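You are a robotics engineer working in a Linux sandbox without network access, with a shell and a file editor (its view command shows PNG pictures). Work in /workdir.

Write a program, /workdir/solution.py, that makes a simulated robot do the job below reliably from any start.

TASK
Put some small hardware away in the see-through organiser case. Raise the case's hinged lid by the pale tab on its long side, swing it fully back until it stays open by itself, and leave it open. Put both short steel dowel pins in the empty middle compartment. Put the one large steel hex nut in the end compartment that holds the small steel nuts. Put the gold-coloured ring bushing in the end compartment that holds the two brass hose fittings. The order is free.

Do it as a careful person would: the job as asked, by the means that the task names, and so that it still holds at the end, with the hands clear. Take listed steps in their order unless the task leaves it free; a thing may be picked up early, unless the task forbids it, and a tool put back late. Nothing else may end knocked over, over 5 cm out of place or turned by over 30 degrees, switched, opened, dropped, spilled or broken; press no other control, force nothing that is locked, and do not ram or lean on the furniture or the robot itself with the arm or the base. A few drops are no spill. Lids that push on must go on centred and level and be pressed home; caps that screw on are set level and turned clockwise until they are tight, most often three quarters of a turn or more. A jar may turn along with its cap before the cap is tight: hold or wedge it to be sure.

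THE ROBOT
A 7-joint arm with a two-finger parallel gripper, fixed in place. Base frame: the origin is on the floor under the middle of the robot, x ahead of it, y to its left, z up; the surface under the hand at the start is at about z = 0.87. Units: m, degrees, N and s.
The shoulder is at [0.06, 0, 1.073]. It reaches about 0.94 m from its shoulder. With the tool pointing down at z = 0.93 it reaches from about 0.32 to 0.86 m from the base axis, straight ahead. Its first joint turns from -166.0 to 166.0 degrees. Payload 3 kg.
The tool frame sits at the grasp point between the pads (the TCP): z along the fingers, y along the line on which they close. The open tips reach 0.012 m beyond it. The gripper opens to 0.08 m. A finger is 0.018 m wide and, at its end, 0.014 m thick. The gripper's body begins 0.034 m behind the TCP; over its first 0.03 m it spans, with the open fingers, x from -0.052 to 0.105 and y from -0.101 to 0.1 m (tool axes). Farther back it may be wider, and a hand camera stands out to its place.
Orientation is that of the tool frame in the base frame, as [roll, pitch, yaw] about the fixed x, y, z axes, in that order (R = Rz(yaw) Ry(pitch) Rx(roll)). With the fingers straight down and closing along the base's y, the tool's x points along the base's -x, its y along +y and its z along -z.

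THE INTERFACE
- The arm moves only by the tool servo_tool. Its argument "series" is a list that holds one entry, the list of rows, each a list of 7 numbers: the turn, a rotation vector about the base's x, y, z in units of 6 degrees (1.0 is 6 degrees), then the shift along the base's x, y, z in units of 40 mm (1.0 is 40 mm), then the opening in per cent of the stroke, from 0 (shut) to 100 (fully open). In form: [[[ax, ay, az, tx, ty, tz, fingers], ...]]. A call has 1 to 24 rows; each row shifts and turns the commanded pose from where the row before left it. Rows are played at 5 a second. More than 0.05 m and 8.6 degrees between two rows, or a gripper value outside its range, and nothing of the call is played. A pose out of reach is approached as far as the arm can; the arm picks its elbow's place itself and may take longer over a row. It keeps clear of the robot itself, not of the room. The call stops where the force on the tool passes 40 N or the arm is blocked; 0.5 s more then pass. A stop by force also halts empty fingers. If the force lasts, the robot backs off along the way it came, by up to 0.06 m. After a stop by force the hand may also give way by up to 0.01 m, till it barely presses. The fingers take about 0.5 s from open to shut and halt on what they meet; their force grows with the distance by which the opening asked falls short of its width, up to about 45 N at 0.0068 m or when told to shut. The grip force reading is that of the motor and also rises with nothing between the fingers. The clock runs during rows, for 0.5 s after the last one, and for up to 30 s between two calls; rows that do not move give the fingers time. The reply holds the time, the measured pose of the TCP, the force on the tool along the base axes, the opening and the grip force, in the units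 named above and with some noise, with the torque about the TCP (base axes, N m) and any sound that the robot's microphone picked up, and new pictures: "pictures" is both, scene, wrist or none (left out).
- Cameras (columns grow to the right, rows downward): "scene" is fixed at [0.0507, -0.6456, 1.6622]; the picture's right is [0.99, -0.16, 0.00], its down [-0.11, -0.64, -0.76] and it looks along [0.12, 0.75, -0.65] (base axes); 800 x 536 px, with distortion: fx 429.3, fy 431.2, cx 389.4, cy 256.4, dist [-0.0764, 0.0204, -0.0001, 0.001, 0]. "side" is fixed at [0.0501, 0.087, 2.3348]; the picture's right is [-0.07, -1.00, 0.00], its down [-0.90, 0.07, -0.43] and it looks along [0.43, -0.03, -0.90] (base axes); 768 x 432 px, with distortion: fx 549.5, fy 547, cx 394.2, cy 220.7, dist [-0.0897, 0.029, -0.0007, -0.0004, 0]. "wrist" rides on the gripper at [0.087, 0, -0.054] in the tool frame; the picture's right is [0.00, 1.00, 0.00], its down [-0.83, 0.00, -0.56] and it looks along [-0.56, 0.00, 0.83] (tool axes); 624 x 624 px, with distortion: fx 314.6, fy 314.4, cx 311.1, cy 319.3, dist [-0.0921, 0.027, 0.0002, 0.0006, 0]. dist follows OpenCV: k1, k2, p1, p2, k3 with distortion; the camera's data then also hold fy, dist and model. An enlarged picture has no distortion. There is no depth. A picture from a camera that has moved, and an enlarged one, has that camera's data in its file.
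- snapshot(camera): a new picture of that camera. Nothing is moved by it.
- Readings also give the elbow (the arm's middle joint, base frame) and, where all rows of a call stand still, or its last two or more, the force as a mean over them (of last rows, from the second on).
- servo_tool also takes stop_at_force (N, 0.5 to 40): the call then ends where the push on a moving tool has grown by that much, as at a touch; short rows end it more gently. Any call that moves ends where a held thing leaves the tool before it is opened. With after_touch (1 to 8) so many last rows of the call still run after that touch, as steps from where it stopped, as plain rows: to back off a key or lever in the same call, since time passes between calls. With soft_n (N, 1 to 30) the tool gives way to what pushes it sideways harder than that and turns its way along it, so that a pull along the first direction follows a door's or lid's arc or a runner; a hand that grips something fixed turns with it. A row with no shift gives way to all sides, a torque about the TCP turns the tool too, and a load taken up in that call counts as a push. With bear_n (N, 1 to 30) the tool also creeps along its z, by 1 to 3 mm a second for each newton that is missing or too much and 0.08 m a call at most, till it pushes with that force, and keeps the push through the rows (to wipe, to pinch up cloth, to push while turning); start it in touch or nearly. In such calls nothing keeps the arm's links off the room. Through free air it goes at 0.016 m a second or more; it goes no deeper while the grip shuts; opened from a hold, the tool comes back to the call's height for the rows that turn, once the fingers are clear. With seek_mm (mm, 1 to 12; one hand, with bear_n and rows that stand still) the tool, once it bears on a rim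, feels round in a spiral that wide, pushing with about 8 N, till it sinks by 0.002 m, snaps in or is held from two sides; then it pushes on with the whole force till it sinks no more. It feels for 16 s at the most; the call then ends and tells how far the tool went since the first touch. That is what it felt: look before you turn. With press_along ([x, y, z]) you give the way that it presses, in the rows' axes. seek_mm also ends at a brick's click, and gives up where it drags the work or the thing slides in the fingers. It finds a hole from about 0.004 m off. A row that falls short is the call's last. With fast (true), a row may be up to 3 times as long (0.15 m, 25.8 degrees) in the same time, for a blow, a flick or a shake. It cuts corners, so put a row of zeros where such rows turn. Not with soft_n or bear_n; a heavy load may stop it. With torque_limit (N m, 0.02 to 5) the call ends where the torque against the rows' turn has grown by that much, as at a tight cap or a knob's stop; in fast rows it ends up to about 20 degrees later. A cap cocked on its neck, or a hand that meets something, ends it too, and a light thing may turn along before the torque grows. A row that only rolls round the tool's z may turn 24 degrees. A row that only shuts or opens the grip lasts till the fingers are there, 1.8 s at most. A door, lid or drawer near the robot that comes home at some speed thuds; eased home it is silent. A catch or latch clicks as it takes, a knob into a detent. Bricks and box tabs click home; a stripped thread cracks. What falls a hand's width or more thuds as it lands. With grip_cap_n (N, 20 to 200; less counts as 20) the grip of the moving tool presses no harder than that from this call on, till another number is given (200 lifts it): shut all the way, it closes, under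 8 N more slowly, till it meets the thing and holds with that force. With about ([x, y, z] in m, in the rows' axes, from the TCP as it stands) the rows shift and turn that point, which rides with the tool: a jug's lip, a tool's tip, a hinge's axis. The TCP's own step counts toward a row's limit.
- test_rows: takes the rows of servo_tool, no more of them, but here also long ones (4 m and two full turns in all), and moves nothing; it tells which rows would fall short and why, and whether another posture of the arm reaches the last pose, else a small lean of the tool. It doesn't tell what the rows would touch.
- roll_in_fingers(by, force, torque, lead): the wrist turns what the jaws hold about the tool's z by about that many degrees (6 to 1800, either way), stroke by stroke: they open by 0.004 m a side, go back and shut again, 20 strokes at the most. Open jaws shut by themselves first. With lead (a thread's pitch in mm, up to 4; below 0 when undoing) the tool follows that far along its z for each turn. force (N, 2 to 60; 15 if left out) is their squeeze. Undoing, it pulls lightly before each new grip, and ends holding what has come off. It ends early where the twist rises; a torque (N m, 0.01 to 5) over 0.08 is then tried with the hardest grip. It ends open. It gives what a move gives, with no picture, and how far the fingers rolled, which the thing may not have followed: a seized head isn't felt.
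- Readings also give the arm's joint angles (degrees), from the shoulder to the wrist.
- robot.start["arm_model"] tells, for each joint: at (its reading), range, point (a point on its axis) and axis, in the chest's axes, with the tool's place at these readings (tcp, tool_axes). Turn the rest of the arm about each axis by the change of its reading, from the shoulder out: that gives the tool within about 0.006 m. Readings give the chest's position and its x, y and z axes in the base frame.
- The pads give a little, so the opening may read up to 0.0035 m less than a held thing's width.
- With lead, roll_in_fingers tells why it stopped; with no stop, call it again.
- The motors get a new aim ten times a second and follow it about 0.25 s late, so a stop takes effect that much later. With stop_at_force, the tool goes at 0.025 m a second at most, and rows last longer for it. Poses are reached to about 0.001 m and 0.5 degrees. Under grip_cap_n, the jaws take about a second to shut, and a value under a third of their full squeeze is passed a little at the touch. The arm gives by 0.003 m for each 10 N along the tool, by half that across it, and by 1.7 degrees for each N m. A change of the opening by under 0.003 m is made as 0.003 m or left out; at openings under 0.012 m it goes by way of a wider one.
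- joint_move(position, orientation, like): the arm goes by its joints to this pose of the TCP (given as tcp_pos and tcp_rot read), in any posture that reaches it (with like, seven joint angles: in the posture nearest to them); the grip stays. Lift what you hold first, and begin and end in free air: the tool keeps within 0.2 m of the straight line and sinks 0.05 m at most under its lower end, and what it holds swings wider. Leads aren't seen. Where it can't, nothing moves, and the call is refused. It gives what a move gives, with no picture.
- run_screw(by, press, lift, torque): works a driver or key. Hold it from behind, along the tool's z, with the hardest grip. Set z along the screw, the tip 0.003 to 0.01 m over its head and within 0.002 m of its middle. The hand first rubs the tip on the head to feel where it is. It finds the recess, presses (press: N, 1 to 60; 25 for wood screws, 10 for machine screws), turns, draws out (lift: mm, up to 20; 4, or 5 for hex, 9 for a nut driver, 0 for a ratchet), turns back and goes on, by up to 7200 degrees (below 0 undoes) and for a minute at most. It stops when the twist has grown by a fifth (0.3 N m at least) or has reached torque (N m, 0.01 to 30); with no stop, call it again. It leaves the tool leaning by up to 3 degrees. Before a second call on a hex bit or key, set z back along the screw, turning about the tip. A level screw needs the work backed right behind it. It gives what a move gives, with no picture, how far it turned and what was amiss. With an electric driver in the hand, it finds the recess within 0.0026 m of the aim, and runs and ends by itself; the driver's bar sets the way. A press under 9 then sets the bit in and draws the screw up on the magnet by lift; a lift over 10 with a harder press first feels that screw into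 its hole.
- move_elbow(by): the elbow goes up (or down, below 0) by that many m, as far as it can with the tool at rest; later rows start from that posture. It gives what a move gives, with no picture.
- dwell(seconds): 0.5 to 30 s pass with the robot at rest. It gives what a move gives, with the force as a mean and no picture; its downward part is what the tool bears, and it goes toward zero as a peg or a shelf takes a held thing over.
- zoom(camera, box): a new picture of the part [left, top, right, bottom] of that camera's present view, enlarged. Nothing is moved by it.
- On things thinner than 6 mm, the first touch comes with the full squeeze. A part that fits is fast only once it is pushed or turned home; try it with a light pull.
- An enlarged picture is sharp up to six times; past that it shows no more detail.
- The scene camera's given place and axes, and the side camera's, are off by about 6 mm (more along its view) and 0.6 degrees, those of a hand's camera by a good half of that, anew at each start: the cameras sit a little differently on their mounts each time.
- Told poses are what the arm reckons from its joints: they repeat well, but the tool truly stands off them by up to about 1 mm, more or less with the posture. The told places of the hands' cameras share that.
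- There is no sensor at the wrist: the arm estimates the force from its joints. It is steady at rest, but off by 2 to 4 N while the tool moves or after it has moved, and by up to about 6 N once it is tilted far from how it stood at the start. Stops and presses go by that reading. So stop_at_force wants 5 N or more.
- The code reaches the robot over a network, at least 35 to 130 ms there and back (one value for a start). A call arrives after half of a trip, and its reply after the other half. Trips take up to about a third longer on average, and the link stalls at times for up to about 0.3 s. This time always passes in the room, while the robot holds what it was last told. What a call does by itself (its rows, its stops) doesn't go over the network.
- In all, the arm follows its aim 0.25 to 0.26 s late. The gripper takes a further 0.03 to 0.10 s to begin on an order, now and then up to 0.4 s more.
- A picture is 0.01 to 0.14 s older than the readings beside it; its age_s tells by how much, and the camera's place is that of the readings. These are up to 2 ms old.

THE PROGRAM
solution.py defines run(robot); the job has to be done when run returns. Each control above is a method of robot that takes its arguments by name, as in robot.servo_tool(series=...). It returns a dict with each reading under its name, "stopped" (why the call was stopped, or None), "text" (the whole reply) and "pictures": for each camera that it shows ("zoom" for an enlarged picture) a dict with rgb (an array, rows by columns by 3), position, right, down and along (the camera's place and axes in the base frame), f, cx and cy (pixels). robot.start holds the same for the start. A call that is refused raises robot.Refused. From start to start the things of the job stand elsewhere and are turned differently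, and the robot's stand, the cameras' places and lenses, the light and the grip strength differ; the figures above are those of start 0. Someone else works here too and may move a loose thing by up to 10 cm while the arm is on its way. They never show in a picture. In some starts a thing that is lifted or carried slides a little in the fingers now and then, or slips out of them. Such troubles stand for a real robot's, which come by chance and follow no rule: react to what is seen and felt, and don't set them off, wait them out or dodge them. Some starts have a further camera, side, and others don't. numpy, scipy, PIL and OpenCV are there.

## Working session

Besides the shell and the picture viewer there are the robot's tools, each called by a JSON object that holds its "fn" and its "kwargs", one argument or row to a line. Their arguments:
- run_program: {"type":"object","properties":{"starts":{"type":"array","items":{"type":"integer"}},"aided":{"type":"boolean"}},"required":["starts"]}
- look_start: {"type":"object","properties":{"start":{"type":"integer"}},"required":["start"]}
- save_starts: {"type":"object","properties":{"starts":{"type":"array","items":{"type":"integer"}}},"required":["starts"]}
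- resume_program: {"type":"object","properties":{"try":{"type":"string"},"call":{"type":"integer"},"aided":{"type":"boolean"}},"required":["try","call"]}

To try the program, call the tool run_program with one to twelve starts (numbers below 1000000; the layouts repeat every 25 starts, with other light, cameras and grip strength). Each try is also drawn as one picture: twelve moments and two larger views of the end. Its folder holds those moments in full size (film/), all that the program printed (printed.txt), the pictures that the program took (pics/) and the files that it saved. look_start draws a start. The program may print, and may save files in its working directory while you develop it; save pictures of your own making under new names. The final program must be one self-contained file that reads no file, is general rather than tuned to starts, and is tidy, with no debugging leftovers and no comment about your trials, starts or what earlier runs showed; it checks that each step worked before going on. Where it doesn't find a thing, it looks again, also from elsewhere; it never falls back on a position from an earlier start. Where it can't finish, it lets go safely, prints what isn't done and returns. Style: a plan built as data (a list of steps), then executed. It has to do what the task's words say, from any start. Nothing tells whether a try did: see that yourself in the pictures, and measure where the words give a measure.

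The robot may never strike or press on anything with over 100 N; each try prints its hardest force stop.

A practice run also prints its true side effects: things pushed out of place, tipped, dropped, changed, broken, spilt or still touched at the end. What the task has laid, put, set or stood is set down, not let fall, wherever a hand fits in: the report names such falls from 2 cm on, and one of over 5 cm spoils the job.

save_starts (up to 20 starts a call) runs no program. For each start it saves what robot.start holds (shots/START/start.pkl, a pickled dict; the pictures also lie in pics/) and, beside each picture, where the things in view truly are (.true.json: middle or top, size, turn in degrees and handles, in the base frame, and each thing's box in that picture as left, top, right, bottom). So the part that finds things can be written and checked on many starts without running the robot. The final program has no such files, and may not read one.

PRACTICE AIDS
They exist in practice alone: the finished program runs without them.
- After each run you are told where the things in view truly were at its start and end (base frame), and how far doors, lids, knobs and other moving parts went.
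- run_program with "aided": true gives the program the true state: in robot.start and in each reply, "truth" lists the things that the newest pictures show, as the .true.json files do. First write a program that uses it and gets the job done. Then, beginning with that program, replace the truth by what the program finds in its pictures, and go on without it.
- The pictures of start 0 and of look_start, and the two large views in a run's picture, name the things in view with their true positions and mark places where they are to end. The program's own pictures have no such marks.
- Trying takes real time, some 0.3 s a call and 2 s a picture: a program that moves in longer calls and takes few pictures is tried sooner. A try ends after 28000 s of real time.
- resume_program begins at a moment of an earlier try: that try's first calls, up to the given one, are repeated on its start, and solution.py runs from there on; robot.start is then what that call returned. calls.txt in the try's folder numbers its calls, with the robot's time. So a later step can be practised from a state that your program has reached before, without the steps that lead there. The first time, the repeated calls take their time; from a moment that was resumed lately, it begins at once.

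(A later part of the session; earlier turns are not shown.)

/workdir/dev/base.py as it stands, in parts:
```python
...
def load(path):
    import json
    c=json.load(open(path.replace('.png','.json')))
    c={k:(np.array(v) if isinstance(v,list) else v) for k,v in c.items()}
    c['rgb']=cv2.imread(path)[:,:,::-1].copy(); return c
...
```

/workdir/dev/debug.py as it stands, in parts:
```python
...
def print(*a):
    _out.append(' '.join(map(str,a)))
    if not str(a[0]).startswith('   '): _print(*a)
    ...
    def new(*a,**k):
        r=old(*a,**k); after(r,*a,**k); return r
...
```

```bash
cd /workdir; echo "== 21"; cut -c1-210 runs/022_start21/debug.txt | awk 'NR>20' | head -150
```

```text
== 21
   grip 0.000 -> 0.0277 24.5
   follow ('[ 0.814 -0.231  0.   ]', '0.0', 'lid 143.1', 'share 0.95')
   guess [0.57  0.351] d0.27 [('rin', 0, 0.59), ('rin', 1, 0.22), ('dow', 1, 0.13)] ('[0.565 0.358]', 3)
   follow ('[ 0.622 -0.299  0.   ]', '0.0', 'lid 143.1', 'share 0.99')
   guess [-0.004  0.74 ] d0.60 [('hex', 0, 0.43), ('dow', 1, 0.04), ('hex', 1, -0.05)] ('[-0.004  0.74 ]', 52)
   guess [-0.004  0.74 ] d0.26 [('hex', 0, 0.41), ('dow', 1, 0.03), ('hex', 1, -0.04)] ('[-0.003  0.741]', 52)
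   grasps 509 at [-0.127  0.586] r 0.74 ['spin 77 lean 0 open 0.037 w 0.019 str 0.656']
   guess [-0.003  0.741] d0.14 [('hex', 0, 0.47), ('dow', 1, 0.08), ('hex', 1, -0.01)] ('[-0.004  0.739]', 52)
   ease False err [0.027 0.454 0.3  ] F [0.3, -0.8, 0.1] t 166.6
   grip 0.000 -> 0.0187 23.9
   grip 0.000 -> 0.0187 24.0
   grip 0.000 -> 0.0187 23.8
   ease False err [0.1   0.5   0.155] F [0.2, 0.1, -0.9] t 184.3
   grip 0.000 -> 0.0187 23.5
   follow ('[ 0.708 -0.305  0.   ]', '0.0', 'lid 143.1', 'share 0.99')
   guess [0.434 0.485] d0.27 [('hex', 0, 0.59), ('hex', 1, 0.14), ('dow', 1, 0.12)] ('[0.437 0.483]', 15)
   follow ('[ 0.688 -0.403  0.   ]', '-0.0', 'lid 143.2', 'share 0.98')
   guess [0.141 0.912] d0.71 [('dow', 1, 0.31), ('hex', 0, -0.06), ('hex', 1, -0.19)] ('[0.143 0.919]', 166)
   guess [0.143 0.919] d0.37 [('dow', 1, 0.4), ('hex', 0, -0.06), ('hex', 1, -0.26)] ('[0.144 0.919]', 166)
   grasps 0 at [0.103 0.607] r 0.92 []
   guess [0.26 0.71] d0.68 [('dow', 1, 0.09), ('hex', 0, -0.01), ('hex', 1, -0.17)] ('[0.266 0.705]', 135)
   guess [-0.018  0.658] d0.56 [('dow', 1, 0.44), ('hex', 0, -0.07), ('hex', 1, -0.14)] ('[-0.017  0.667]', 130)
   guess [-0.017  0.667] d0.27 [('dow', 1, 0.44), ('hex', 1, 0.06), ('hex', 0, -0.08)] ('[-0.017  0.665]', 131)
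   grasps 734 at [-0.19   0.543] r 0.67 ['spin 14 lean 0 open 0.045 w 0.012 str 0.585']
   guess [-0.017  0.665] d0.14 [('dow', 1, 0.35), ('hex', 1, 0.05), ('hex', 0, -0.07)] ('[-0.017  0.665]', 131)
   ease False err [ 0.192 -0.322  0.3  ] F [0.8, -0.9, 1.3] t 242.4
   grip 0.000 -> 0.0106 24.3
   grip 0.000 -> 0.0106 23.5
   grip 0.000 -> 0.0106 24.8
   ease False err [ 0.4   -0.3    0.192] F [1.1, -0.4, 0.9] t 260.4
   grip 0.000 -> 0.0106 24.0
   UNTWIST [-78.9, 34.6, 139.4, 109.3, -21.8, 97.6, 21.4]
   follow ('[0.696 0.092 0.   ]', '-0.1', 'lid 143.2', 'share 0.96')
   guess [0.516 0.403] d0.27 [('dow', 1, 0.55), ('hex', 1, 0.06), ('hex', 0, -0.04)] ('[0.522 0.399]', 136)
   follow ('[ 0.358 -0.251  0.   ]', '-0.0', 'lid 143.2', 'share 0.97')
   guess [0.141 0.91 ] d0.71 [('dow', 1, 0.27), ('hex', 0, -0.04), ('hex', 1, -0.18)] ('[0.143 0.919]', 166)
   guess [0.368 0.597] d0.57 [('dow', 1, 0.13), ('hex', 0, 0.06), ('hex', 1, -0.07)] ('[0.368 0.613]', 129)
   guess [-0.014  0.867] d0.69 [('dow', 1, 0.01), ('hex', 0, -0.01), ('hex', 1, -0.16)] ('[-0.006  0.88 ]', 56)
   guess [0.156 0.288] d0.47 [('dow', 1, 0.11), ('hex', 0, 0.0), ('hex', 1, -0.01)] ('[0.149 0.274]', 50)
   guess [0.256 0.711] d0.59 [('dow', 1, -0.01), ('hex', 0, -0.03), ('hex', 1, -0.08)] ('[0.264 0.701]', 134)
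   guess [-0.106  0.414] d0.52 [('hex', 1, 0.04), ('dow', 1, 0.03), ('hex', 0, -0.0)] ('[-0.101  0.411]', 47)
   guess [0.336 0.796] d0.66 [('dow', 1, 0.05), ('hex', 0, 0.01), ('hex', 1, -0.14)] ('[0.342 0.798]', 124)
   guess [0.452 0.678] d0.65 [('dow', 1, 0.15), ('hex', 0, 0.05), ('hex', 1, -0.03)] ('[0.447 0.694]', 123)
   PLAY None | clock: 303.2 tcp_pos: [-0.104, 0.429, 1.2792] tcp_rot: [-179.9, 0.2, -69.1] force: [-0.5, -0.6, 0.5] ft_torque: [-0.07, -0.06, 0.16] finger_gap: 0.0794 grip_for q [142.6, -19.1, -25.5, 106.1, -8.
   guess [0.26  0.709] d0.67 [('dow', 1, 0.08), ('hex', 0, -0.02), ('hex', 1, -0.18)] ('[0.266 0.705]', 136)
   guess [-0.374  0.187] d0.57 [('dow', 1, 0.12), ('hex', 1, -0.0), ('hex', 0, -0.02)] ('[-0.365  0.17 ]', 116)
   guess [-0.299  0.176] d0.54 [('dow', 1, 0.19), ('hex', 0, -0.01), ('hex', 1, -0.02)] ('[-0.304  0.163]', 110)
   guess [-0.215  0.261] d0.49 [('hex', 0, -0.02)] ('[-0.211  0.248]', 15)
   guess [-0.295  0.23 ] d0.52 [('dow', 1, 0.15), ('hex', 0, -0.06), ('hex', 1, -0.06)] ('[-0.312  0.249]', 117)
   guess [-0.233  0.661] d0.58 [('hex', 1, 0.03), ('hex', 0, -0.04), ('dow', 1, -0.09)] ('[-0.247  0.663]', 29)
   guess [-0.256  0.195] d0.52 [('dow', 1, 0.09), ('hex', 0, -0.03), ('hex', 1, -0.04)] ('[-0.245  0.184]', 109)
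   guess [-0.215  0.206] d0.50 [('dow', 1, 0.11), ('hex', 0, -0.03), ('hex', 1, -0.07)] ('[-0.215  0.195]', 110)
   guess [0.143 0.919] d0.37 [('dow', 1, 0.41), ('hex', 0, -0.07), ('hex', 1, -0.37)] ('[0.144 0.919]', 164)
   grasps 0 at [0.103 0.607] r 0.92 []
   guess [0.752 0.036] d0.67 [('dow', 1, 0.14), ('hex', 0, 0.06), ('hex', 1, -0.1)] ('[0.75  0.024]', 60)
   guess [0.25  0.199] d0.47 [('hex', 1, -0.01), ('dow', 1, -0.01), ('hex', 0, -0.03)] ('[0.255 0.194]', 42)
   guess [0.799 0.079] d0.69 [('dow', 1, 0.16), ('hex', 0, 0.05), ('hex', 1, -0.05)] ('[0.809 0.083]', 64)
   guess [0.692 0.175] d0.60 [('hex', 0, 0.08), ('dow', 1, 0.04), ('hex', 1, 0.02)] ('[0.689 0.18 ]', 49)
   guess [0.191 0.258] d0.48 [('dow', 1, 0.14), ('hex', 0, -0.01), ('hex', 1, -0.05)] ('[0.181 0.243]', 45)
   guess [0.066 0.381] d0.54 [('dow', 1, 0.18), ('hex', 1, 0.01), ('hex', 0, -0.01)] ('[0.049 0.374]', 42)
   guess [0.342 0.785] d0.69 [('dow', 1, 0.02), ('hex', 0, -0.0), ('hex', 1, -0.13)] ('[0.358 0.779]', 125)
   guess [0.834 0.211] d0.69 [('hex', 1, 0.03), ('hex', 0, 0.01), ('dow', 1, -0.01)] ('[0.826 0.21 ]', 109)
   UNTWIST [104.8, -34.5, -40.5, 109.3, -22.2, 97.8, 21.3]
   guess [0.755 0.02 ] d0.57 [('dow', 1, 0.08), ('hex', 0, 0.03), ('hex', 1, -0.04)] ('[0.75  0.033]', 45)
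   guess [0.797 0.085] d0.59 [('hex', 0, 0.09), ('dow', 1, 0.03), ('hex', 1, -0.09)] ('[0.796 0.073]', 10)
   guess [ 0.463 -0.013] d0.47 [('hex', 1, 0.05), ('hex', 0, -0.06), ('dow', 1, -0.11)] ('[0.452 0.001]', 45)
   guess [ 0.891 -0.036] d0.66 [('rin', 1, 0.09), ('rin', 0, -0.0)] ('[ 0.904 -0.041]', 145)
   guess [0.323 0.121] d0.48 [('dow', 1, 0.18), ('hex', 0, -0.0), ('hex', 1, -0.01)] ('[0.304 0.118]', 46)
   guess [ 0.943 -0.074] d0.71 [('rin', 1, -0.03), ('rin', 0, -0.13)] ('[ 0.95  -0.072]', 43)
   guess [0.344 0.097] d0.47 [('dow', 1, 0.08), ('hex', 1, 0.0), ('hex', 0, 0.0)] ('[0.351 0.099]', 130)
   guess [0.687 0.175] d0.54 [('hex', 1, 0.1), ('hex', 0, 0.09), ('dow', 1, 0.06)] ('[0.686 0.177]', 127)
   guess [0.144 0.913] d0.59 [('dow', 1, 0.25), ('hex', 0, -0.04), ('hex', 1, -0.22)] ('[0.143 0.919]', 164)
   guess [0.37  0.597] d0.40 [('dow', 1, 0.18), ('hex', 0, 0.05), ('hex', 1, -0.03)] ('[0.361 0.607]', 135)
   guess [0.332 0.798] d0.51 [('dow', 1, 0.06), ('hex', 0, -0.04), ('hex', 1, -0.12)] ('[0.313 0.8  ]', 45)
   guess [0.256 0.711] d0.44 [('hex', 0, -0.01), ('dow', 1, -0.02), ('hex', 1, -0.15)] ('[0.265 0.726]', 18)
   guess [0.453 0.68 ] d0.48 [('dow', 1, 0.18), ('hex', 0, 0.08), ('hex', 1, -0.01)] ('[0.445 0.692]', 136)
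   guess [0.013 0.947] d0.65 [('dow', 1, 0.06), ('hex', 0, -0.03), ('hex', 1, -0.15)] ('[0.026 0.965]', 135)
   guess [0.04 0.94] d0.63 [('dow', 1, 0.06), ('hex', 0, -0.02), ('hex', 1, -0.08)] ('[0.023 0.948]', 10)
   guess [-0.012  0.853] d0.58 [('hex', 0, -0.03), ('dow', 1, -0.03), ('hex', 1, -0.11)] ('[-0.022  0.846]', 22)
   guess [0.143 0.919] d0.37 [('dow', 1, 0.4), ('hex', 0, -0.04), ('hex', 1, -0.24)] ('[0.144 0.919]', 166)
   grasps 0 at [0.103 0.607] r 0.92 []
   guess [0.141 0.912] d0.58 [('dow', 1, 0.39), ('hex', 0, -0.06), ('hex', 1, -0.32)] ('[0.144 0.92 ]', 165)
   guess [0.144 0.92 ] d0.37 [('dow', 1, 0.41), ('hex', 0, -0.06), ('hex', 1, -0.21)] ('[0.144 0.919]', 166)
   grasps 0 at [0.104 0.608] r 0.92 []
   guess [-0.308  0.748] d0.50 [('hex', 1, 0.01), ('dow', 1, -0.02), ('hex', 0, -0.03)] ('[-0.308  0.748]', 58)
   guess [-0.269  0.694] d0.46 [('hex', 1, 0.05), ('hex', 0, -0.01), ('dow', 1, -0.07)] ('[-0.265  0.676]', 31)
   guess [-0.377  0.807] d0.57 [('dow', 1, 0.13), ('hex', 1, 0.12), ('hex', 0, 0.03)] ('[-0.389  0.825]', 122)
   guess [-0.238  0.432] d0.34 [('dow', 1, 0.02), ('hex', 0, 0.01), ('hex', 1, 0.01)] ('[-0.231  0.443]', 44)
   guess [0.135 0.911] d0.66 [('dow', 1, 0.35), ('hex', 0, -0.02), ('hex', 1, -0.23)] ('[0.145 0.921]', 165)
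   guess [0.145 0.921] d0.37 [('dow', 1, 0.4), ('hex', 0, -0.07), ('hex', 1, -0.2)] ('[0.144 0.919]', 165)
   grasps 0 at [0.104 0.607] r 0.92 []
   guess [0.757 0.02 ] d0.45 [('dow', 1, 0.15), ('hex', 0, 0.04), ('hex', 1, -0.21)] ('[0.753 0.034]', 59)
   guess [ 0.889 -0.034] d0.56 [('rin', 1, 0.11), ('rin', 0, 0.04)] ('[ 0.895 -0.037]', 53)
   guess [0.798 0.078] d0.46 [('dow', 1, 0.21), ('hex', 0, 0.08), ('hex', 1, -0.13)] ('[0.803 0.08 ]', 79)
   guess [ 0.947 -0.073] d0.61 [('rin', 1, 0.07), ('dow', 1, 0.02), ('hex', 0, -0.02)] ('[ 0.939 -0.067]', 48)
   guess [ 0.971 -0.089] d0.64 [('rin', 1, 0.08), ('hex', 1, -0.01), ('rin', 0, -0.06)] ('[ 0.978 -0.092]', 50)
   guess [0.637 0.247] d0.37 [('dow', 1, 0.22), ('hex', 1, 0.11), ('hex', 0, 0.1)] ('[0.656 0.253]', 128)
   guess [0.689 0.176] d0.39 [('hex', 0, 0.08), ('hex', 1, 0.07), ('dow', 1, 0.05)] ('[0.689 0.177]', 10)
   guess [0.92  0.123] d0.55 [('dow', 1, 0.04), ('hex', 0, -0.05), ('hex', 1, -0.14)] ('[0.932 0.107]', 121)
   guess [-0.165  0.12 ] d0.41 [('dow', 1, 0.12), ('hex', 1, -0.02), ('hex', 0, -0.02)] ('[-0.151  0.121]', 124)
   guess [-0.099  0.178] d0.37 [('hex', 1, 0.07), ('dow', 1, 0.03), ('hex', 0, -0.02)] ('[-0.108  0.169]', 120)
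   guess [-0.14   0.214] d0.38 [('dow', 1, 0.13), ('hex', 0, -0.03), ('hex', 1, -0.03)] ('[-0.153  0.225]', 110)
   guess [-0.235  0.655] d0.59 [('hex', 1, 0.14), ('hex', 0, -0.01), ('dow', 1, -0.04)] ('[-0.23   0.637]', 32)
   guess [-0.02   0.862] d0.71 [('dow', 1, 0.05), ('hex', 0, -0.01), ('hex', 1, -0.14)] ('[-0.031  0.877]', 148)
   guess [0.016 0.23 ] d0.36 [('dow', 1, 0.1), ('hex', 1, 0.02), ('hex', 0, 0.02)] ('[0.01  0.218]', 93)
   guess [0.248 0.176] d0.44 [('hex', 1, 0.04)] ('[0.233 0.166]', 69)
   guess [-0.035  0.23 ] d0.36 [('dow', 1, 0.1), ('hex', 1, -0.03), ('hex', 0, -0.06)] ('[-0.019  0.218]', 93)
   guess [-0.051  0.199] d0.42 [('dow', 1, 0.2), ('hex', 1, 0.01), ('hex', 0, 0.0)] ('[-0.047  0.2  ]', 90)
   guess [0.017 0.42 ] d0.43 [('hex', 1, 0.14), ('dow', 1, 0.01), ('hex', 0, -0.02)] ('[0.006 0.434]', 44)
   guess [-0.086  0.213] d0.44 [('dow', 1, 0.11), ('hex', 1, -0.0), ('hex', 0, -0.04)] ('[-0.106  0.225]', 94)
   guess [0.24  0.195] d0.37 [('dow', 1, 0.05), ('hex', 1, -0.02), ('hex', 0, -0.05)] ('[0.249 0.192]', 136)
   guess [0.309 0.119] d0.40 [('hex', 1, 0.04), ('hex', 0, -0.04), ('dow', 1, -0.23)] ('[0.318 0.114]', 42)
   guess [0.255 0.71 ] d0.60 [('hex', 0, -0.01), ('dow', 1, -0.04), ('hex', 1, -0.12)] ('[0.26  0.726]', 14)
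   guess [0.337 0.092] d0.42 [('hex', 1, -0.0), ('hex', 0, -0.08), ('dow', 1, -0.18)] ('[0.339 0.094]', 43)
   guess [0.042 0.225] d0.38 [('dow', 1, 0.09), ('hex', 1, -0.01), ('hex', 0, -0.03)] ('[0.036 0.244]', 105)
   guess [0.435 0.   ] d0.40 [('dow', 1, 0.14), ('hex', 1, 0.13), ('hex', 0, -0.04)] ('[0.431 0.009]', 135)
   guess [0.68  0.168] d0.53 [('hex', 0, 0.07), ('dow', 1, 0.01), ('hex', 1, -0.09)] ('[0.691 0.18 ]', 35)
   guess [ 0.618 -0.182] d0.56 [('hex', 1, 0.19), ('dow', 1, 0.08), ('hex', 0, 0.02)] ('[ 0.612 -0.17 ]', 42)
   guess [ 0.574 -0.137] d0.52 [('hex', 1, 0.2), ('hex', 0, -0.04), ('dow', 1, -0.12)] ('[ 0.587 -0.146]', 43)
   guess [0.648 0.201] d0.51 [('dow', 1, -0.0), ('hex', 0, -0.04), ('hex', 1, -0.18)] ('[0.644 0.211]', 126)
   guess [ 0.544 -0.107] d0.49 [('hex', 1, 0.16), ('hex', 0, -0.03), ('dow', 1, -0.16)] ('[ 0.56 -0.12]', 48)
   guess [ 0.515 -0.079] d0.46 [('hex', 1, 0.11), ('hex', 0, -0.05), ('dow', 1, -0.19)] ('[ 0.529 -0.089]', 47)
   guess [0.791 0.188] d0.62 [('dow', 1, 0.02), ('hex', 0, -0.05), ('hex', 1, -0.19)] ('[0.804 0.187]', 99)
   guess [0.624 0.239] d0.55 [('dow', 1, 0.17), ('hex', 0, 0.03), ('hex', 1, -0.09)] ('[0.642 0.246]', 131)
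   guess [0.746 0.027] d0.56 [('dow', 1, 0.04), ('hex', 0, 0.04), ('hex', 1, -0.12)] ('[0.757 0.032]', 46)
   guess [ 0.886 -0.035] d0.67 [('rin', 1, 0.12), ('rin', 0, -0.05)] ('[ 0.903 -0.04 ]', 146)
   guess [ 0.245 -0.234] d0.41 [('dow', 1, 0.12), ('hex', 1, -0.05), ('hex', 0, -0.05)] ('[ 0.235 -0.246]', 22)
   guess [ 0.493 -0.145] d0.41 [('hex', 0, -0.04), ('hex', 1, -0.07), ('dow', 1, -0.13)] ('[ 0.487 -0.161]', 21)
   guess [ 0.293 -0.136] d0.37 [('dow', 1, 0.03), ('hex', 0, 0.0), ('hex', 1, -0.04)] ('[ 0.282 -0.133]', 2)
   guess [ 0.344 -0.208] d0.39 [('hex', 0, 0.06), ('dow', 1, 0.04), ('hex', 1, -0.03)] ('[ 0.345 -0.21 ]', 36)
   guess [ 0.542 -0.174] d0.44 [('hex', 1, -0.05), ('hex', 0, -0.09), ('dow', 1, -0.18)] ('[ 0.54 -0.16]', 32)
   guess [0.369 0.399] d0.25 [('hex', 1, 0.23), ('dow', 1, 0.22), ('hex', 0, -0.05)] ('[0.369 0.401]', 43)
   guess [0.436 0.48 ] d0.27 [('hex', 0, 0.6), ('hex', 1, 0.13), ('dow', 1, 0.11)] ('[0.437 0.484]', 15)
   guess [0.322 0.463] d0.25 [('dow', 1, 0.14), ('hex', 0, 0.05), ('hex', 1, 0.02)] ('[0.311 0.478]', 46)
   guess [0.44  0.478] d0.32 [('hex', 0, 0.66), ('dow', 1, 0.11), ('hex', 1, -0.05)] ('[0.437 0.484]', 15)
   guess [0.353 0.494] d0.32 [('dow', 1, 0.2), ('hex', 1, 0.08), ('hex', 0, -0.02)] ('[0.359 0.474]', 39)
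   guess [0.509 0.524] d0.34 [('hex', 1, 0.15), ('dow', 1, 0.09), ('hex', 0, 0.0)] ('[0.514 0.537]', 137)
   guess [0.386 0.47 ] d0.32 [('dow', 1, 0.28), ('hex', 1, 0.1), ('hex', 0, 0.02)] ('[0.376 0.46 ]', 134)
   guess [0.361 0.425] d0.32 [('dow', 1, 0.13), ('hex', 0, 0.11), ('hex', 1, 0.05)] ('[0.367 0.428]', 47)
   guess [0.437 0.481] d0.31 [('hex', 0, 0.54), ('dow', 1, 0.12), ('hex', 1, 0.0)] ('[0.437 0.484]', 14)
   guess [0.342 0.442] d0.27 [('hex', 0, 0.04), ('dow', 1, 0.0), ('hex', 1, -0.04)] ('[0.36  0.424]', 11)
   guess [0.361 0.423] d0.27 [('dow', 1, 0.14), ('hex', 0, 0.05), ('hex', 1, -0.02)] ('[0.381 0.413]', 44)
   guess [0.323 0.461] d0.27 [('hex', 0, 0.04), ('dow', 1, 0.04), ('hex', 1, -0.08)] ('[0.342 0.442]', 14)
   guess [0.422 0.446] d0.29 [('dow', 1, 0.13), ('hex', 1, 0.05), ('hex', 0, -0.03)] ('[0.404 0.435]', 44)
   guess [0.571 0.363] d0.27 [('rin', 0, 0.6), ('rin', 1, 0.24), ('dow', 1, 0.07)] ('[0.565 0.358]', -1)
   guess [0.522 0.243] d0.25 [('hex', 1, 0.17), ('dow', 1, 0.15), ('hex', 0, -0.03)] ('[0.525 0.245]', 40)
   guess [0.493 0.293] d0.25 [('dow', 1, 0.12), ('rin', 1, -0.01), ('rin', 0, -0.02)] ('[0.508 0.303]', 105)
   guess [0.617 0.335] d0.28 [('dow', 1, 0.1), ('hex', 1, 0.08), ('hex', 0, 0.03)] ('[0.599 0.341]', 145)
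   guess [0.569 0.279] d0.26 [('dow', 1, 0.26), ('hex', 1, 0.09), ('hex', 0, 0.03)] ('[0.582 0.296]', 44)
   guess [0.573 0.365] d0.32 [('rin', 0, 0.58), ('rin', 1, 0.21), ('dow', 1, 0.02)] ('[0.566 0.358]', -2)
```

```bash
cd /workdir; echo "== 22"; cut -c1-210 runs/022_start22/debug.txt | head -36; awk 'NR<=45' runs/022_start22/joints.txt
```

```text
== 22
   search 0.51 [0.468 0.309 0.87 ] 45.1
   search 0.93 [0.469 0.31  0.87 ] 45.0
   case [0.467 0.311 0.871] 45.10 mount [0.397 0.227 0.657 4.63  3.023 0.628] [0.858 1.    0.875 1.   ] 0.48
   follow ('[-0.088 -0.191  0.   ]', '0.0', 'lid -0.0', 'share 1.00')
   test 17 every row is in reach
   tab share 1.00
   tab share 0.93
   follow ('[ 1.043 -0.857  0.   ]', '0.0', 'lid 143.2', 'share 0.96')
   brass -0.1165 0.037
   brass 0.1165 0.000
   follow ('[ 0.963 -0.601  0.   ]', '0.1', 'lid 143.2', 'share 0.96')
   guess [-0.014  0.64 ] d0.55 [('dow', 1, 0.51), ('hex', 1, 0.02), ('hex', 0, -0.09)] ('[-0.018  0.645]', 148)
   guess [0.101 0.423] d0.47 [('dow', 1, 0.53), ('hex', 1, -0.01), ('hex', 0, -0.06)] ('[0.1   0.423]', 13)
   guess [0.064 0.657] d0.55 [('hex', 0, 0.48), ('dow', 1, 0.09), ('hex', 1, 0.06)] ('[0.064 0.66 ]', 34)
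   guess [0.336 0.489] d0.52 [('dow', 1, 0.09), ('hex', 0, 0.08), ('hex', 1, -0.06)] ('[0.328 0.5  ]', 122)
   guess [0.015 0.291] d0.48 [('dow', 1, 0.08), ('hex', 1, 0.02), ('hex', 0, -0.0)] ('[0.004 0.306]', 130)
   guess [0.414 0.574] d0.58 [('dow', 1, 0.07), ('hex', 0, 0.04), ('hex', 1, -0.07)] ('[0.409 0.58 ]', 125)
   guess [0.301 0.685] d0.59 [('dow', 1, 0.07), ('hex', 0, -0.0), ('hex', 1, -0.05)] ('[0.306 0.685]', 131)
   guess [0.223 0.602] d0.53 [('hex', 1, 0.02), ('hex', 0, 0.01), ('dow', 1, -0.03)] ('[0.226 0.613]', 125)
   PLAY None | clock: 94.4 tcp_pos: [-0.0739, 0.438, 1.2797] tcp_rot: [-179.6, -0.1, -72.8] force: [-0.2, 1.0, -1.4] ft_torque: [-0.09, -0.02, -0.12] finger_gap: 0.08 grip_for q [157.4, -23.3, -39.0, 105.6, -14
   guess [-0.318  0.176] d0.56 [('dow', 1, 0.2), ('hex', 1, 0.06), ('hex', 0, -0.01)] ('[-0.301  0.156]', 118)
   guess [0.219 0.604] d0.59 [('dow', 1, 0.1), ('hex', 0, 0.03), ('hex', 1, -0.12)] ('[0.232 0.594]', 133)
   guess [0.26  0.563] d0.59 [('hex', 0, -0.04), ('dow', 1, -0.07), ('hex', 1, -0.14)] ('[0.248 0.55 ]', 20)
   guess [-0.208  0.222] d0.51 [('hex', 0, -0.03)] ('[-0.192  0.205]', 14)
   guess [-0.037  0.861] d0.69 [('dow', 1, 0.04), ('hex', 0, 0.03), ('hex', 1, -0.14)] ('[-0.034  0.852]', 136)
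   guess [-0.158  0.239] d0.49 [('dow', 1, 0.07), ('hex', 1, 0.05), ('hex', 0, -0.03)] ('[-0.163  0.224]', 71)
   guess [-0.099  0.86 ] d0.69 [('rin', 1, -0.03), ('hex', 0, -0.05), ('rin', 0, -0.11)] ('[-0.103  0.873]', 140)
   guess [-0.231  0.367] d0.50 [('dow', 1, 0.04), ('hex', 1, 0.02), ('hex', 0, -0.01)] ('[-0.218  0.353]', 144)
   PLAY None | clock: 108.5 tcp_pos: [-0.0738, 0.4381, 1.2797] tcp_rot: [-179.7, -0.1, -72.8] force: [0.0, 1.0, -1.3] ft_torque: [-0.09, -0.02, -0.12] finger_gap: 0.08 grip_fo q [157.4, -23.3, -39.0, 105.6, -14
   UNTWIST [157.4, -23.3, -39.0, 105.6, -14.7, 92.9, 12.8]
put the bushing with the hose fittings: it found no way there; nothing moved
   PLAY None | clock: 109.4 tcp_pos: [-0.0738, 0.4381, 1.2797] tcp_rot: [-179.7, -0.1, -72.8] force: [0.1, 1.0, -1.3] ft_torque: [-0.09, -0.01, -0.13] finger_gap: 0.08 grip_fo q [157.4, -23.3, -39.0, 105.6, -14
   UNTWIST [157.4, -23.3, -39.0, 105.6, -14.7, 92.9, 12.8]
put the bushing with the hose fittings: it found no way there; nothing moved
   PLAY None | clock: 110.3 tcp_pos: [-0.0738, 0.4381, 1.2797] tcp_rot: [-179.7, -0.1, -72.8] force: [0.1, 1.0, -1.2] ft_torque: [-0.09, 0.0, -0.12] finger_gap: 0.08 grip_forc q [157.4, -23.3, -39.0, 105.6, -14
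   UNTWIST [157.4, -23.3, -39.0, 105.6, -14.7, 92.9, 12.8]
2.00 -0.04 -0.70 -16.50 0.60 105.80 0.10 90.80 -0.20 0.05 0.00 1.40
2.80 -0.01 -0.70 -16.60 0.60 105.80 0.10 90.80 -0.20 0.05 0.00 1.40
6.40 35.04 14.70 -17.50 16.60 105.90 4.80 90.90 -4.40 0.03 0.02 1.40
7.20 34.98 14.70 -17.50 16.60 105.80 4.90 90.90 -4.40 0.03 0.02 1.40
12.00 31.76 25.30 -14.40 5.60 112.30 1.50 82.20 -104.70 0.06 0.01 1.40
12.80 31.76 25.30 -14.40 5.60 112.30 1.50 82.20 -104.60 0.06 0.01 1.40
16.70 36.42 17.30 -16.60 16.60 116.80 4.80 79.30 -12.50 0.04 0.02 1.40
17.50 36.42 17.30 -16.60 16.60 116.80 4.80 79.40 -12.60 0.04 0.02 1.40
21.30 41.28 7.20 -19.20 28.70 114.40 9.10 82.70 78.40 0.02 0.03 1.39
22.10 41.28 7.20 -19.20 28.70 114.40 9.10 82.70 78.30 0.02 0.03 1.39
24.30 26.83 4.20 -21.00 6.30 126.90 30.20 95.40 51.80 0.02 0.01 1.40
25.10 26.84 4.20 -20.90 6.30 126.80 30.30 95.40 51.80 0.02 0.01 1.40
30.00 36.30 23.40 -30.40 9.50 129.90 9.60 62.80 -15.80 -0.03 -0.02 1.39
30.80 36.29 23.30 -30.40 9.50 129.90 9.60 62.80 -15.80 -0.03 -0.02 1.39
32.10 36.29 23.30 -30.40 9.50 129.90 9.60 62.80 -15.80 -0.03 -0.02 1.39
37.30 35.10 7.10 -18.10 7.90 129.70 39.90 94.60 52.20 0.04 0.01 1.40
38.10 35.13 7.10 -18.10 7.90 129.70 39.80 94.60 52.20 0.04 0.01 1.40
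45.20 34.18 12.50 -18.00 -6.60 164.50 81.70 72.10 -36.30 0.04 -0.01 1.40
46.00 34.19 12.50 -18.00 -6.60 164.50 81.70 72.10 -36.30 0.04 -0.01 1.40
47.80 35.20 14.80 -13.10 -4.50 159.70 85.70 70.50 -36.70 0.07 -0.00 1.40
57.40 39.42 9.40 10.40 31.00 97.20 4.40 44.00 80.10 0.18 0.06 1.37
61.50 38.30 6.10 -9.10 28.30 111.40 19.40 48.20 69.60 0.08 0.04 1.40
62.70 38.31 6.10 -9.00 28.30 111.30 19.30 48.30 69.70 0.08 0.04 1.40
66.70 36.22 18.40 -31.10 13.20 130.30 12.80 63.00 -18.70 -0.04 -0.01 1.38
67.50 36.25 18.40 -31.10 13.20 130.20 12.80 63.00 -18.60 -0.04 -0.01 1.38
69.20 36.52 16.40 -15.40 18.20 118.90 3.70 80.70 -12.10 0.04 0.02 1.40
70.00 36.52 16.40 -15.40 18.20 118.90 3.80 80.70 -12.20 0.04 0.02 1.40
71.60 36.24 18.40 -31.00 13.20 130.00 12.70 63.20 -18.50 -0.04 -0.01 1.39
72.40 36.21 18.30 -30.90 13.30 130.00 12.70 63.30 -18.50 -0.03 -0.01 1.39
76.20 80.15 34.80 -21.60 35.80 105.50 12.40 91.90 -10.60 -0.01 0.01 1.39
77.00 80.11 34.80 -21.60 35.80 105.60 12.50 91.90 -10.70 -0.01 0.01 1.39
94.40 107.00 157.40 -23.30 -39.00 105.60 -14.80 93.00 12.80 0.14 0.02 1.39
95.20 106.98 157.40 -23.30 -39.00 105.60 -14.70 92.90 12.80 0.14 0.02 1.39
108.50 106.98 157.40 -23.30 -39.00 105.60 -14.70 92.90 12.80 0.14 0.02 1.39
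109.40 106.98 157.40 -23.30 -39.00 105.60 -14.70 92.90 12.80 0.14 0.02 1.39
110.30 106.98 157.40 -23.30 -39.00 105.60 -14.70 92.90 12.80 0.14 0.02 1.39
111.20 106.98 157.40 -23.30 -39.00 105.60 -14.70 92.90 12.80 0.14 0.02 1.39
112.10 106.98 157.40 -23.30 -39.00 105.60 -14.70 92.90 12.80 0.14 0.02 1.39
113.00 106.98 157.40 -23.30 -39.00 105.60 -14.70 92.90 12.80 0.14 0.02 1.39
113.90 106.98 157.40 -23.30 -39.00 105.60 -14.70 92.90 12.80 0.14 0.02 1.39
114.80 106.98 157.40 -23.30 -39.00 105.60 -14.70 92.90 12.80 0.14 0.02 1.39
115.70 106.98 157.40 -23.30 -39.00 105.60 -14.70 92.90 12.80 0.14 0.02 1.39
116.60 106.98 157.40 -23.30 -39.00 105.60 -14.70 92.90 12.80 0.14 0.02 1.39
117.50 106.99 157.40 -23.30 -39.00 105.60 -14.70 92.90 12.80 0.14 0.02 1.39
118.40 106.99 157.40 -23.30 -39.00 105.60 -14.70 92.90 12.80 0.14 0.02 1.39
```

```bash
cd /workdir; python3 - <<'EOF'
import json,glob,re,numpy as np
seen={}
for d in sorted(glob.glob('runs/*_start*'))+sorted(glob.glob('shots/*')):
    n=int(re.findall(r'(\d+)$',d)[0])
    if n in seen: continue
    o={}
    for c in ('scene','side'):
        f=glob.glob(d+'/pics/000_%s.json'%c)
        if f: o[c]=np.round(json.load(open(f[0]))['position'],2).tolist()
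    if o: seen[n]=o
for n in sorted(seen,key=lambda n:(n%25,n)): print(n%25,n,seen[n])
EOF
grep -h "PLAY" runs/022_start2[124]/debug.txt | cut -c1-330 | sort -u -k5,8 | head -20; grep -c UNTWIST runs/022_start24/debug.txt
```

```text
0 0 {'scene': [0.05, -0.65, 1.66], 'side': [0.05, 0.09, 2.33]}
0 25 {'scene': [0.05, 0.65, 1.66], 'side': [0.5, 0.39, 2.03]}
0 100 {'scene': [0.22, 0.65, 1.5], 'side': [0.48, 0.29, 2.06]}
1 1 {'scene': [0.4, -0.49, 1.5], 'side': [0.1, 0.16, 2.02]}
1 26 {'scene': [0.22, -0.64, 1.5], 'side': [0.22, 0.44, 2.09]}
1 201 {'scene': [0.4, -0.64, 1.51], 'side': [0.09, 0.38, 2.09]}
1 777701 {'scene': [0.4, -0.64, 1.66], 'side': [0.45, 0.24, 2.07]}
2 2 {'scene': [0.4, -0.5, 1.66], 'side': [-0.57, 0.28, 1.42]}
2 27 {'scene': [0.22, -0.64, 1.66], 'side': [-0.55, 0.62, 1.5]}
2 52 {'scene': [0.22, -0.5, 1.66], 'side': [-0.44, 0.82, 1.6]}
3 3 {'scene': [0.22, 0.65, 1.5], 'side': [0.19, 0.09, 2.08]}
3 28 {'scene': [0.22, 0.5, 1.66], 'side': [-0.15, -0.51, 1.94]}
3 103 {'scene': [0.4, 0.65, 1.66], 'side': [0.2, 0.09, 2.09]}
3 303 {'scene': [0.22, 0.64, 1.66], 'side': [1.05, 0.7, 1.94]}
4 4 {'scene': [0.05, -0.65, 1.66], 'side': [0.23, 1.27, 1.75]}
4 29 {'scene': [0.22, 0.5, 1.66], 'side': [-0.14, 0.76, 1.44]}
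4 54 {'scene': [0.05, -0.65, 1.66], 'side': [-0.15, 0.59, 1.6]}
5 5 {'scene': [0.4, -0.5, 1.66], 'side': [0.05, 0.21, 1.98]}
5 30 {'scene': [0.05, 0.5, 1.66], 'side': [0.3, 0.06, 1.96]}
5 55 {'scene': [0.4, -0.5, 1.66], 'side': [0.26, 0.23, 2.04]}
5 405 {'scene': [0.22, -0.65, 1.66], 'side': [0.2, 0.26, 2.05]}
6 6 {'scene': [0.05, 0.65, 1.66], 'side': [0.69, 0.51, 1.79]}
6 31 {'scene': [0.05, 0.49, 1.5], 'side': [0.5, 0.67, 1.63]}
6 56 {'scene': [0.22, 0.64, 1.66], 'side': [0.66, -0.45, 2.08]}
6 106 {'scene': [0.22, 0.65, 1.5], 'side': [0.57, 0.48, 1.86]}
7 7 {'scene': [0.4, -0.5, 1.66], 'side': [-0.45, 0.52, 1.75]}
7 32 {'scene': [0.22, -0.5, 1.66], 'side': [-0.63, 0.47, 1.48]}
7 507 {'scene': [0.4, -0.49, 1.5], 'side': [-0.6, 0.32, 1.44]}
7 90007 {'scene': [0.4, -0.64, 1.5], 'side': [0.95, 0.4, 1.73]}
8 8 {'scene': [0.22, 0.64, 1.66], 'side': [1.05, -0.37, 1.86]}
8 33 {'scene': [0.4, 0.5, 1.5], 'side': [0.8, 0.64, 2.01]}
8 58 {'scene': [0.4, 0.5, 1.5], 'side': [0.44, 0.46, 1.81]}
8 108 {'scene': [0.4, 0.49, 1.5], 'side': [0.54, 0.38, 1.86]}
8 608 {'scene': [0.22, 0.49, 1.5], 'side': [-0.44, -0.5, 2.22]}
9 9 {'scene': [0.05, -0.5, 1.66], 'side': [0.93, -0.37, 1.87]}
9 34 {'scene': [0.22, 0.5, 1.5], 'side': [-0.21, 0.74, 2.14]}
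9 109 {'scene': [0.05, 0.5, 1.5], 'side': [0.04, 1.01, 1.47]}
10 10 {'scene': [0.22, 0.65, 1.5], 'side': [-0.12, 0.7, 1.42]}
10 35 {'scene': [0.05, -0.65, 1.66], 'side': [0.1, 1.29, 1.39]}
10 110 {'scene': [0.05, 0.5, 1.66], 'side': [0.42, 1.31, 1.57]}
10 1210 {'scene': [0.05, -0.5, 1.66], 'side': [0.08, 0.87, 1.39]}
11 11 {'scene': [0.05, 0.64, 1.66], 'side': [-0.4, -0.57, 2.09]}
11 36 {'scene': [0.05, 0.5, 1.5], 'side': [0.68, -0.85, 1.89]}
11 711 {'scene': [0.22, 0.5, 1.5], 'side': [0.47, 0.08, 2.09]}
11 3311 {'scene': [0.4, 0.5, 1.5], 'side': [-0.11, -0.37, 1.93]}
12 12 {'scene': [0.05, 0.65, 1.5], 'side': [1.02, 0.09, 2.34]}
12 112 {'scene': [0.05, -0.5, 1.5], 'side': [0.14, 1.0, 2.03]}
12 40412 {'scene': [0.22, -0.65, 1.66], 'side': [0.28, 0.09, 2.03]}
13 13 {'scene': [0.06, 0.65, 1.66], 'side': [0.5, -0.06, 2.01]}
13 38 {'scene': [0.22, 0.65, 1.66], 'side': [0.69, 0.31, 1.97]}
13 813 {'scene': [0.22, -0.5, 1.5], 'side': [0.35, 0.12, 2.01]}
13 55513 {'scene': [0.22, -0.5, 1.66], 'side': [0.36, -0.17, 2.33]}
14 14 {'scene': [0.22, 0.49, 1.66], 'side': [0.64, -0.16, 1.98]}
14 64 {'scene': [0.4, 0.64, 1.5], 'side': [0.78, -0.75, 2.27]}
14 914 {'scene': [0.22, 0.49, 1.5], 'side': [0.24, -0.5, 2.33]}
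15 15 {'scene': [0.06, 0.5, 1.5], 'side': [0.23, 0.98, 1.6]}
16 16 {'scene': [0.22, 0.65, 1.5], 'side': [0.58, 0.27, 2.05]}
17 17 {'scene': [0.22, -0.5, 1.5], 'side': [-0.51, 0.28, 1.7]}
18 18 {'scene': [0.4, -0.49, 1.66], 'side': [0.62, -0.34, 2.07]}
19 19 {'scene': [0.22, 0.65, 1.5], 'side': [0.7, -0.3, 2.07]}
20 20 {'scene': [0.22, -0.49, 1.5], 'side': [-0.1, 0.66, 2.29]}
21 21 {'scene': [0.4, -0.5, 1.66], 'side': [0.19, 0.39, 2.05]}
22 22 {'scene': [0.22, -0.65, 1.66], 'side': [0.13, 0.26, 2.04]}
23 23 {'scene': [0.22, -0.5, 1.5], 'side': [0.44, 0.19, 2.14]}
24 24 {'scene': [0.22, 0.5, 1.66], 'side': [-0.6, -0.24, 1.52]}
   PLAY None | clock: 108.5 tcp_pos: [-0.0738, 0.4381, 1.2797] tcp_rot: [-179.7, -0.1, -72.8] force: [0.0, 1.0, -1.3] ft_torque: [-0.09, -0.02, -0.12] finger_gap: 0.08 grip_fo q [157.4, -23.3, -39.0, 105.6, -14.7, 92.9, 12.8]
   PLAY None | clock: 109.4 tcp_pos: [-0.0738, 0.4381, 1.2797] tcp_rot: [-179.7, -0.1, -72.8] force: [0.1, 1.0, -1.3] ft_torque: [-0.09, -0.01, -0.13] finger_gap: 0.08 grip_fo q [157.4, -23.3, -39.0, 105.6, -14.7, 92.9, 12.8]
   PLAY None | clock: 110.3 tcp_pos: [-0.0738, 0.4381, 1.2797] tcp_rot: [-179.7, -0.1, -72.8] force: [0.1, 1.0, -1.2] ft_torque: [-0.09, 0.0, -0.12] finger_gap: 0.08 grip_forc q [157.4, -23.3, -39.0, 105.6, -14.7, 92.9, 12.8]
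   PLAY None | clock: 111.2 tcp_pos: [-0.0738, 0.4381, 1.2797] tcp_rot: [-179.7, -0.1, -72.8] force: [-0.1, 1.0, -1.3] ft_torque: [-0.09, -0.02, -0.11] finger_gap: 0.08 grip_f q [157.4, -23.3, -39.0, 105.6, -14.7, 92.9, 12.8]
   PLAY None | clock: 112.1 tcp_pos: [-0.0738, 0.4381, 1.2797] tcp_rot: [-179.7, -0.1, -72.8] force: [-0.1, 1.0, -1.2] ft_torque: [-0.08, -0.02, -0.11] finger_gap: 0.08 grip_f q [157.4, -23.3, -39.0, 105.6, -14.7, 92.9, 12.8]
   PLAY None | clock: 113.0 tcp_pos: [-0.0738, 0.4381, 1.2797] tcp_rot: [-179.7, -0.1, -72.8] force: [0.0, 0.9, -1.2] ft_torque: [-0.07, -0.01, -0.11] finger_gap: 0.08 grip_fo q [157.4, -23.3, -39.0, 105.6, -14.7, 92.9, 12.8]
   PLAY None | clock: 113.9 tcp_pos: [-0.0738, 0.4381, 1.2797] tcp_rot: [-179.7, -0.1, -72.8] force: [0.1, 1.0, -1.3] ft_torque: [-0.08, 0.0, -0.12] finger_gap: 0.08 grip_forc q [157.4, -23.3, -39.0, 105.6, -14.7, 92.9, 12.8]
   PLAY None | clock: 114.8 tcp_pos: [-0.0738, 0.4381, 1.2797] tcp_rot: [-179.7, -0.1, -72.8] force: [0.0, 0.9, -1.2] ft_torque: [-0.08, -0.01, -0.12] finger_gap: 0.08 grip_fo q [157.4, -23.3, -39.0, 105.6, -14.7, 92.9, 12.8]
   PLAY None | clock: 115.7 tcp_pos: [-0.0738, 0.4381, 1.2797] tcp_rot: [-179.7, -0.1, -72.8] force: [0.0, 1.1, -1.2] ft_torque: [-0.08, -0.02, -0.11] finger_gap: 0.08 grip_fo q [157.4, -23.3, -39.0, 105.6, -14.7, 92.9, 12.8]
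   PLAY None | clock: 116.6 tcp_pos: [-0.0738, 0.4381, 1.2797] tcp_rot: [-179.7, -0.1, -72.8] force: [0.1, 1.0, -1.2] ft_torque: [-0.07, 0.0, -0.11] finger_gap: 0.08 grip_forc q [157.4, -23.3, -39.0, 105.6, -14.7, 92.9, 12.8]
   PLAY None | clock: 117.5 tcp_pos: [-0.0738, 0.438, 1.2797] tcp_rot: [-179.7, -0.1, -72.8] force: [0.0, 1.0, -1.3] ft_torque: [-0.08, -0.01, -0.11] finger_gap: 0.08 grip_for q [157.4, -23.3, -39.0, 105.6, -14.7, 92.9, 12.8]
   PLAY None | clock: 118.4 tcp_pos: [-0.0738, 0.438, 1.2797] tcp_rot: [-179.7, -0.1, -72.8] force: [0.0, 1.0, -1.3] ft_torque: [-0.08, 0.0, -0.1] finger_gap: 0.08 grip_force: q [157.4, -23.3, -39.0, 105.6, -14.7, 92.9, 12.8]
   PLAY None | clock: 119.3 tcp_pos: [-0.0738, 0.438, 1.2797] tcp_rot: [-179.7, -0.1, -72.8] force: [0.0, 0.9, -1.3] ft_torque: [-0.06, -0.01, -0.12] finger_gap: 0.08 grip_for q [157.4, -23.3, -39.0, 105.6, -14.7, 92.9, 12.8]
   PLAY None | clock: 120.2 tcp_pos: [-0.0738, 0.438, 1.2797] tcp_rot: [-179.7, -0.1, -72.8] force: [0.1, 0.9, -1.2] ft_torque: [-0.09, 0.0, -0.11] finger_gap: 0.08 grip_force q [157.4, -23.3, -39.0, 105.6, -14.7, 92.9, 12.8]
   PLAY None | clock: 121.2 tcp_pos: [-0.0738, 0.438, 1.2797] tcp_rot: [-179.7, -0.1, -72.8] force: [0.1, 1.0, -1.3] ft_torque: [-0.08, 0.01, -0.12] finger_gap: 0.08 grip_forc q [157.4, -23.3, -39.0, 105.6, -14.7, 92.9, 12.8]
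   PLAY None | clock: 122.0 tcp_pos: [-0.0738, 0.4381, 1.2797] tcp_rot: [-179.7, -0.1, -72.8] force: [0.1, 1.0, -1.3] ft_torque: [-0.09, 0.01, -0.12] finger_gap: 0.08 grip_for q [157.4, -23.3, -39.0, 105.6, -14.7, 92.9, 12.8]
   PLAY None | clock: 123.0 tcp_pos: [-0.0738, 0.4381, 1.2797] tcp_rot: [-179.7, -0.1, -72.8] force: [0.0, 0.9, -1.3] ft_torque: [-0.07, -0.01, -0.12] finger_gap: 0.08 grip_fo q [157.4, -23.3, -39.0, 105.6, -14.7, 92.9, 12.8]
   PLAY None | clock: 123.9 tcp_pos: [-0.0738, 0.4381, 1.2797] tcp_rot: [-179.7, -0.1, -72.8] force: [0.1, 0.9, -1.3] ft_torque: [-0.08, 0.02, -0.13] finger_gap: 0.08 grip_for q [157.4, -23.3, -39.0, 105.6, -14.7, 92.9, 12.8]
   PLAY None | clock: 124.8 tcp_pos: [-0.0738, 0.4381, 1.2797] tcp_rot: [-179.7, -0.1, -72.8] force: [0.1, 1.0, -1.2] ft_torque: [-0.09, 0.0, -0.12] finger_gap: 0.08 grip_forc q [157.4, -23.3, -39.0, 105.6, -14.7, 92.9, 12.8]
   PLAY None | clock: 125.7 tcp_pos: [-0.0738, 0.4381, 1.2797] tcp_rot: [-179.7, -0.1, -72.8] force: [0.1, 0.9, -1.3] ft_torque: [-0.07, 0.0, -0.12] finger_gap: 0.08 grip_forc q [157.4, -23.3, -39.0, 105.6, -14.7, 92.9, 12.8]
0
```

View /workdir/runs/022_start22/pics/000_scene.png

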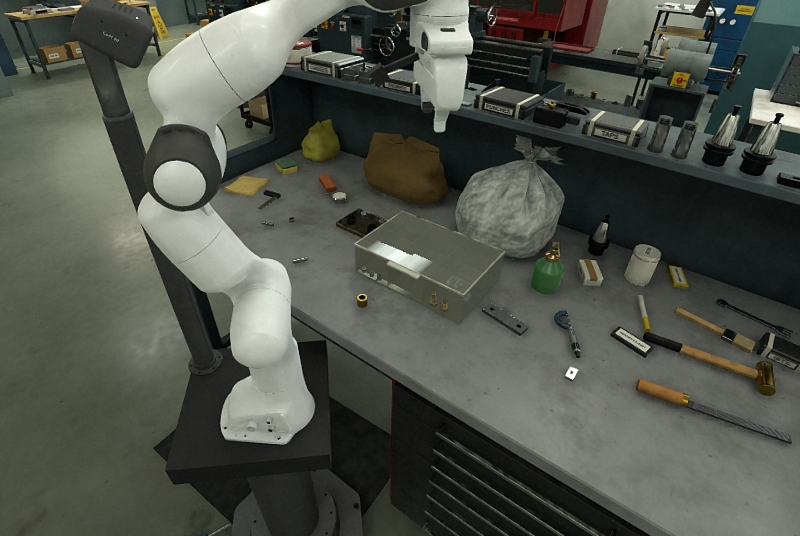

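View /workdir/runs/022_start22/pics/000_side.png

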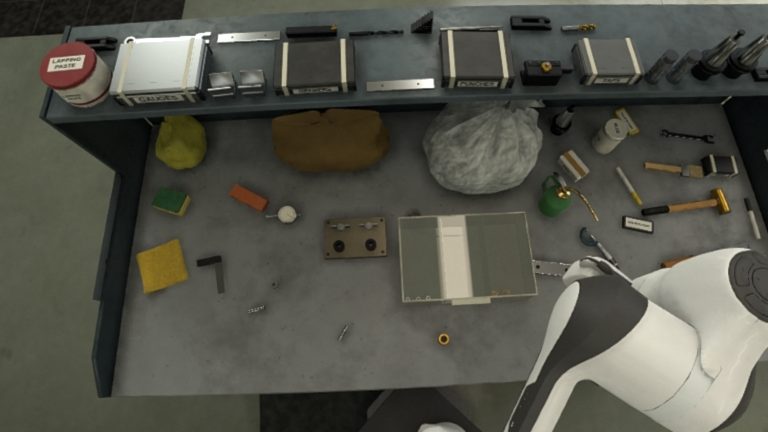

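```bash
cd /workdir; python3 - <<'EOF'
import json,glob,numpy as np
from PIL import Image
ims=[]
for d in ['runs/021_start22','runs/021_start21','runs/021_start23','runs/020_start405','shots/0','runs/021_start17']:
    im=Image.open(d+'/pics/000_scene.png').convert('RGB'); c=json.load(open(d+'/pics/000_scene.json')); print(d,im.size,np.round(c['position'],2)); ims.append(im.resize((533,357)))
M=Image.new('RGB',(1599,714))
for i,im in enumerate(ims): M.paste(im,(533*(i%3),357*(i//3)))
M.save('/tmp/masts.png')
import pickle
s=pickle.load(open('shots/0/start.pkl','rb')); print(s.keys()); print(s['arm_model'].keys()); print(s['text'][:1500])
EOF
```

```text
runs/021_start22 (800, 536) [ 0.22 -0.65  1.66]
runs/021_start21 (800, 536) [ 0.4  -0.5   1.66]
runs/021_start23 (800, 536) [ 0.22 -0.5   1.5 ]
runs/020_start405 (800, 536) [ 0.22 -0.65  1.66]
shots/0 (800, 536) [ 0.05 -0.65  1.66]
runs/021_start17 (800, 536) [ 0.22 -0.5   1.5 ]
dict_keys(['stopped', 'text', 'clock', 'tcp_pos', 'tcp_rot', 'force', 'ft_torque', 'finger_gap', 'grip_force', 'joint angles', 'elbow', 'chest position', 'chest axes', 'pictures', 'arm_model'])
dict_keys(['at', 'range', 'point', 'axis', 'slides', 'tcp', 'tool_axes'])
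clock: 0.0
tcp_pos: [0.4431, 0.1907, 1.3357]
tcp_rot: [180.0, 0.0, -180.0]
force: [0.0, 0.0, 0.0]
ft_torque: [0.0, 0.0, 0.0]
finger_gap: 0.0801
grip_force: 0.0
joint angles: [22.3, -19.2, 3.2, 99.7, 1.0, 99.4, 25.5]
elbow: [0.034, -0.0058, 1.3989]
chest position: [-0.0, -0.0, 1.073]
chest axes: [[1.0, -0.0004, 0.0], [0.0004, 1.0, 0.0], [0.0, 0.0, 1.0]]
```

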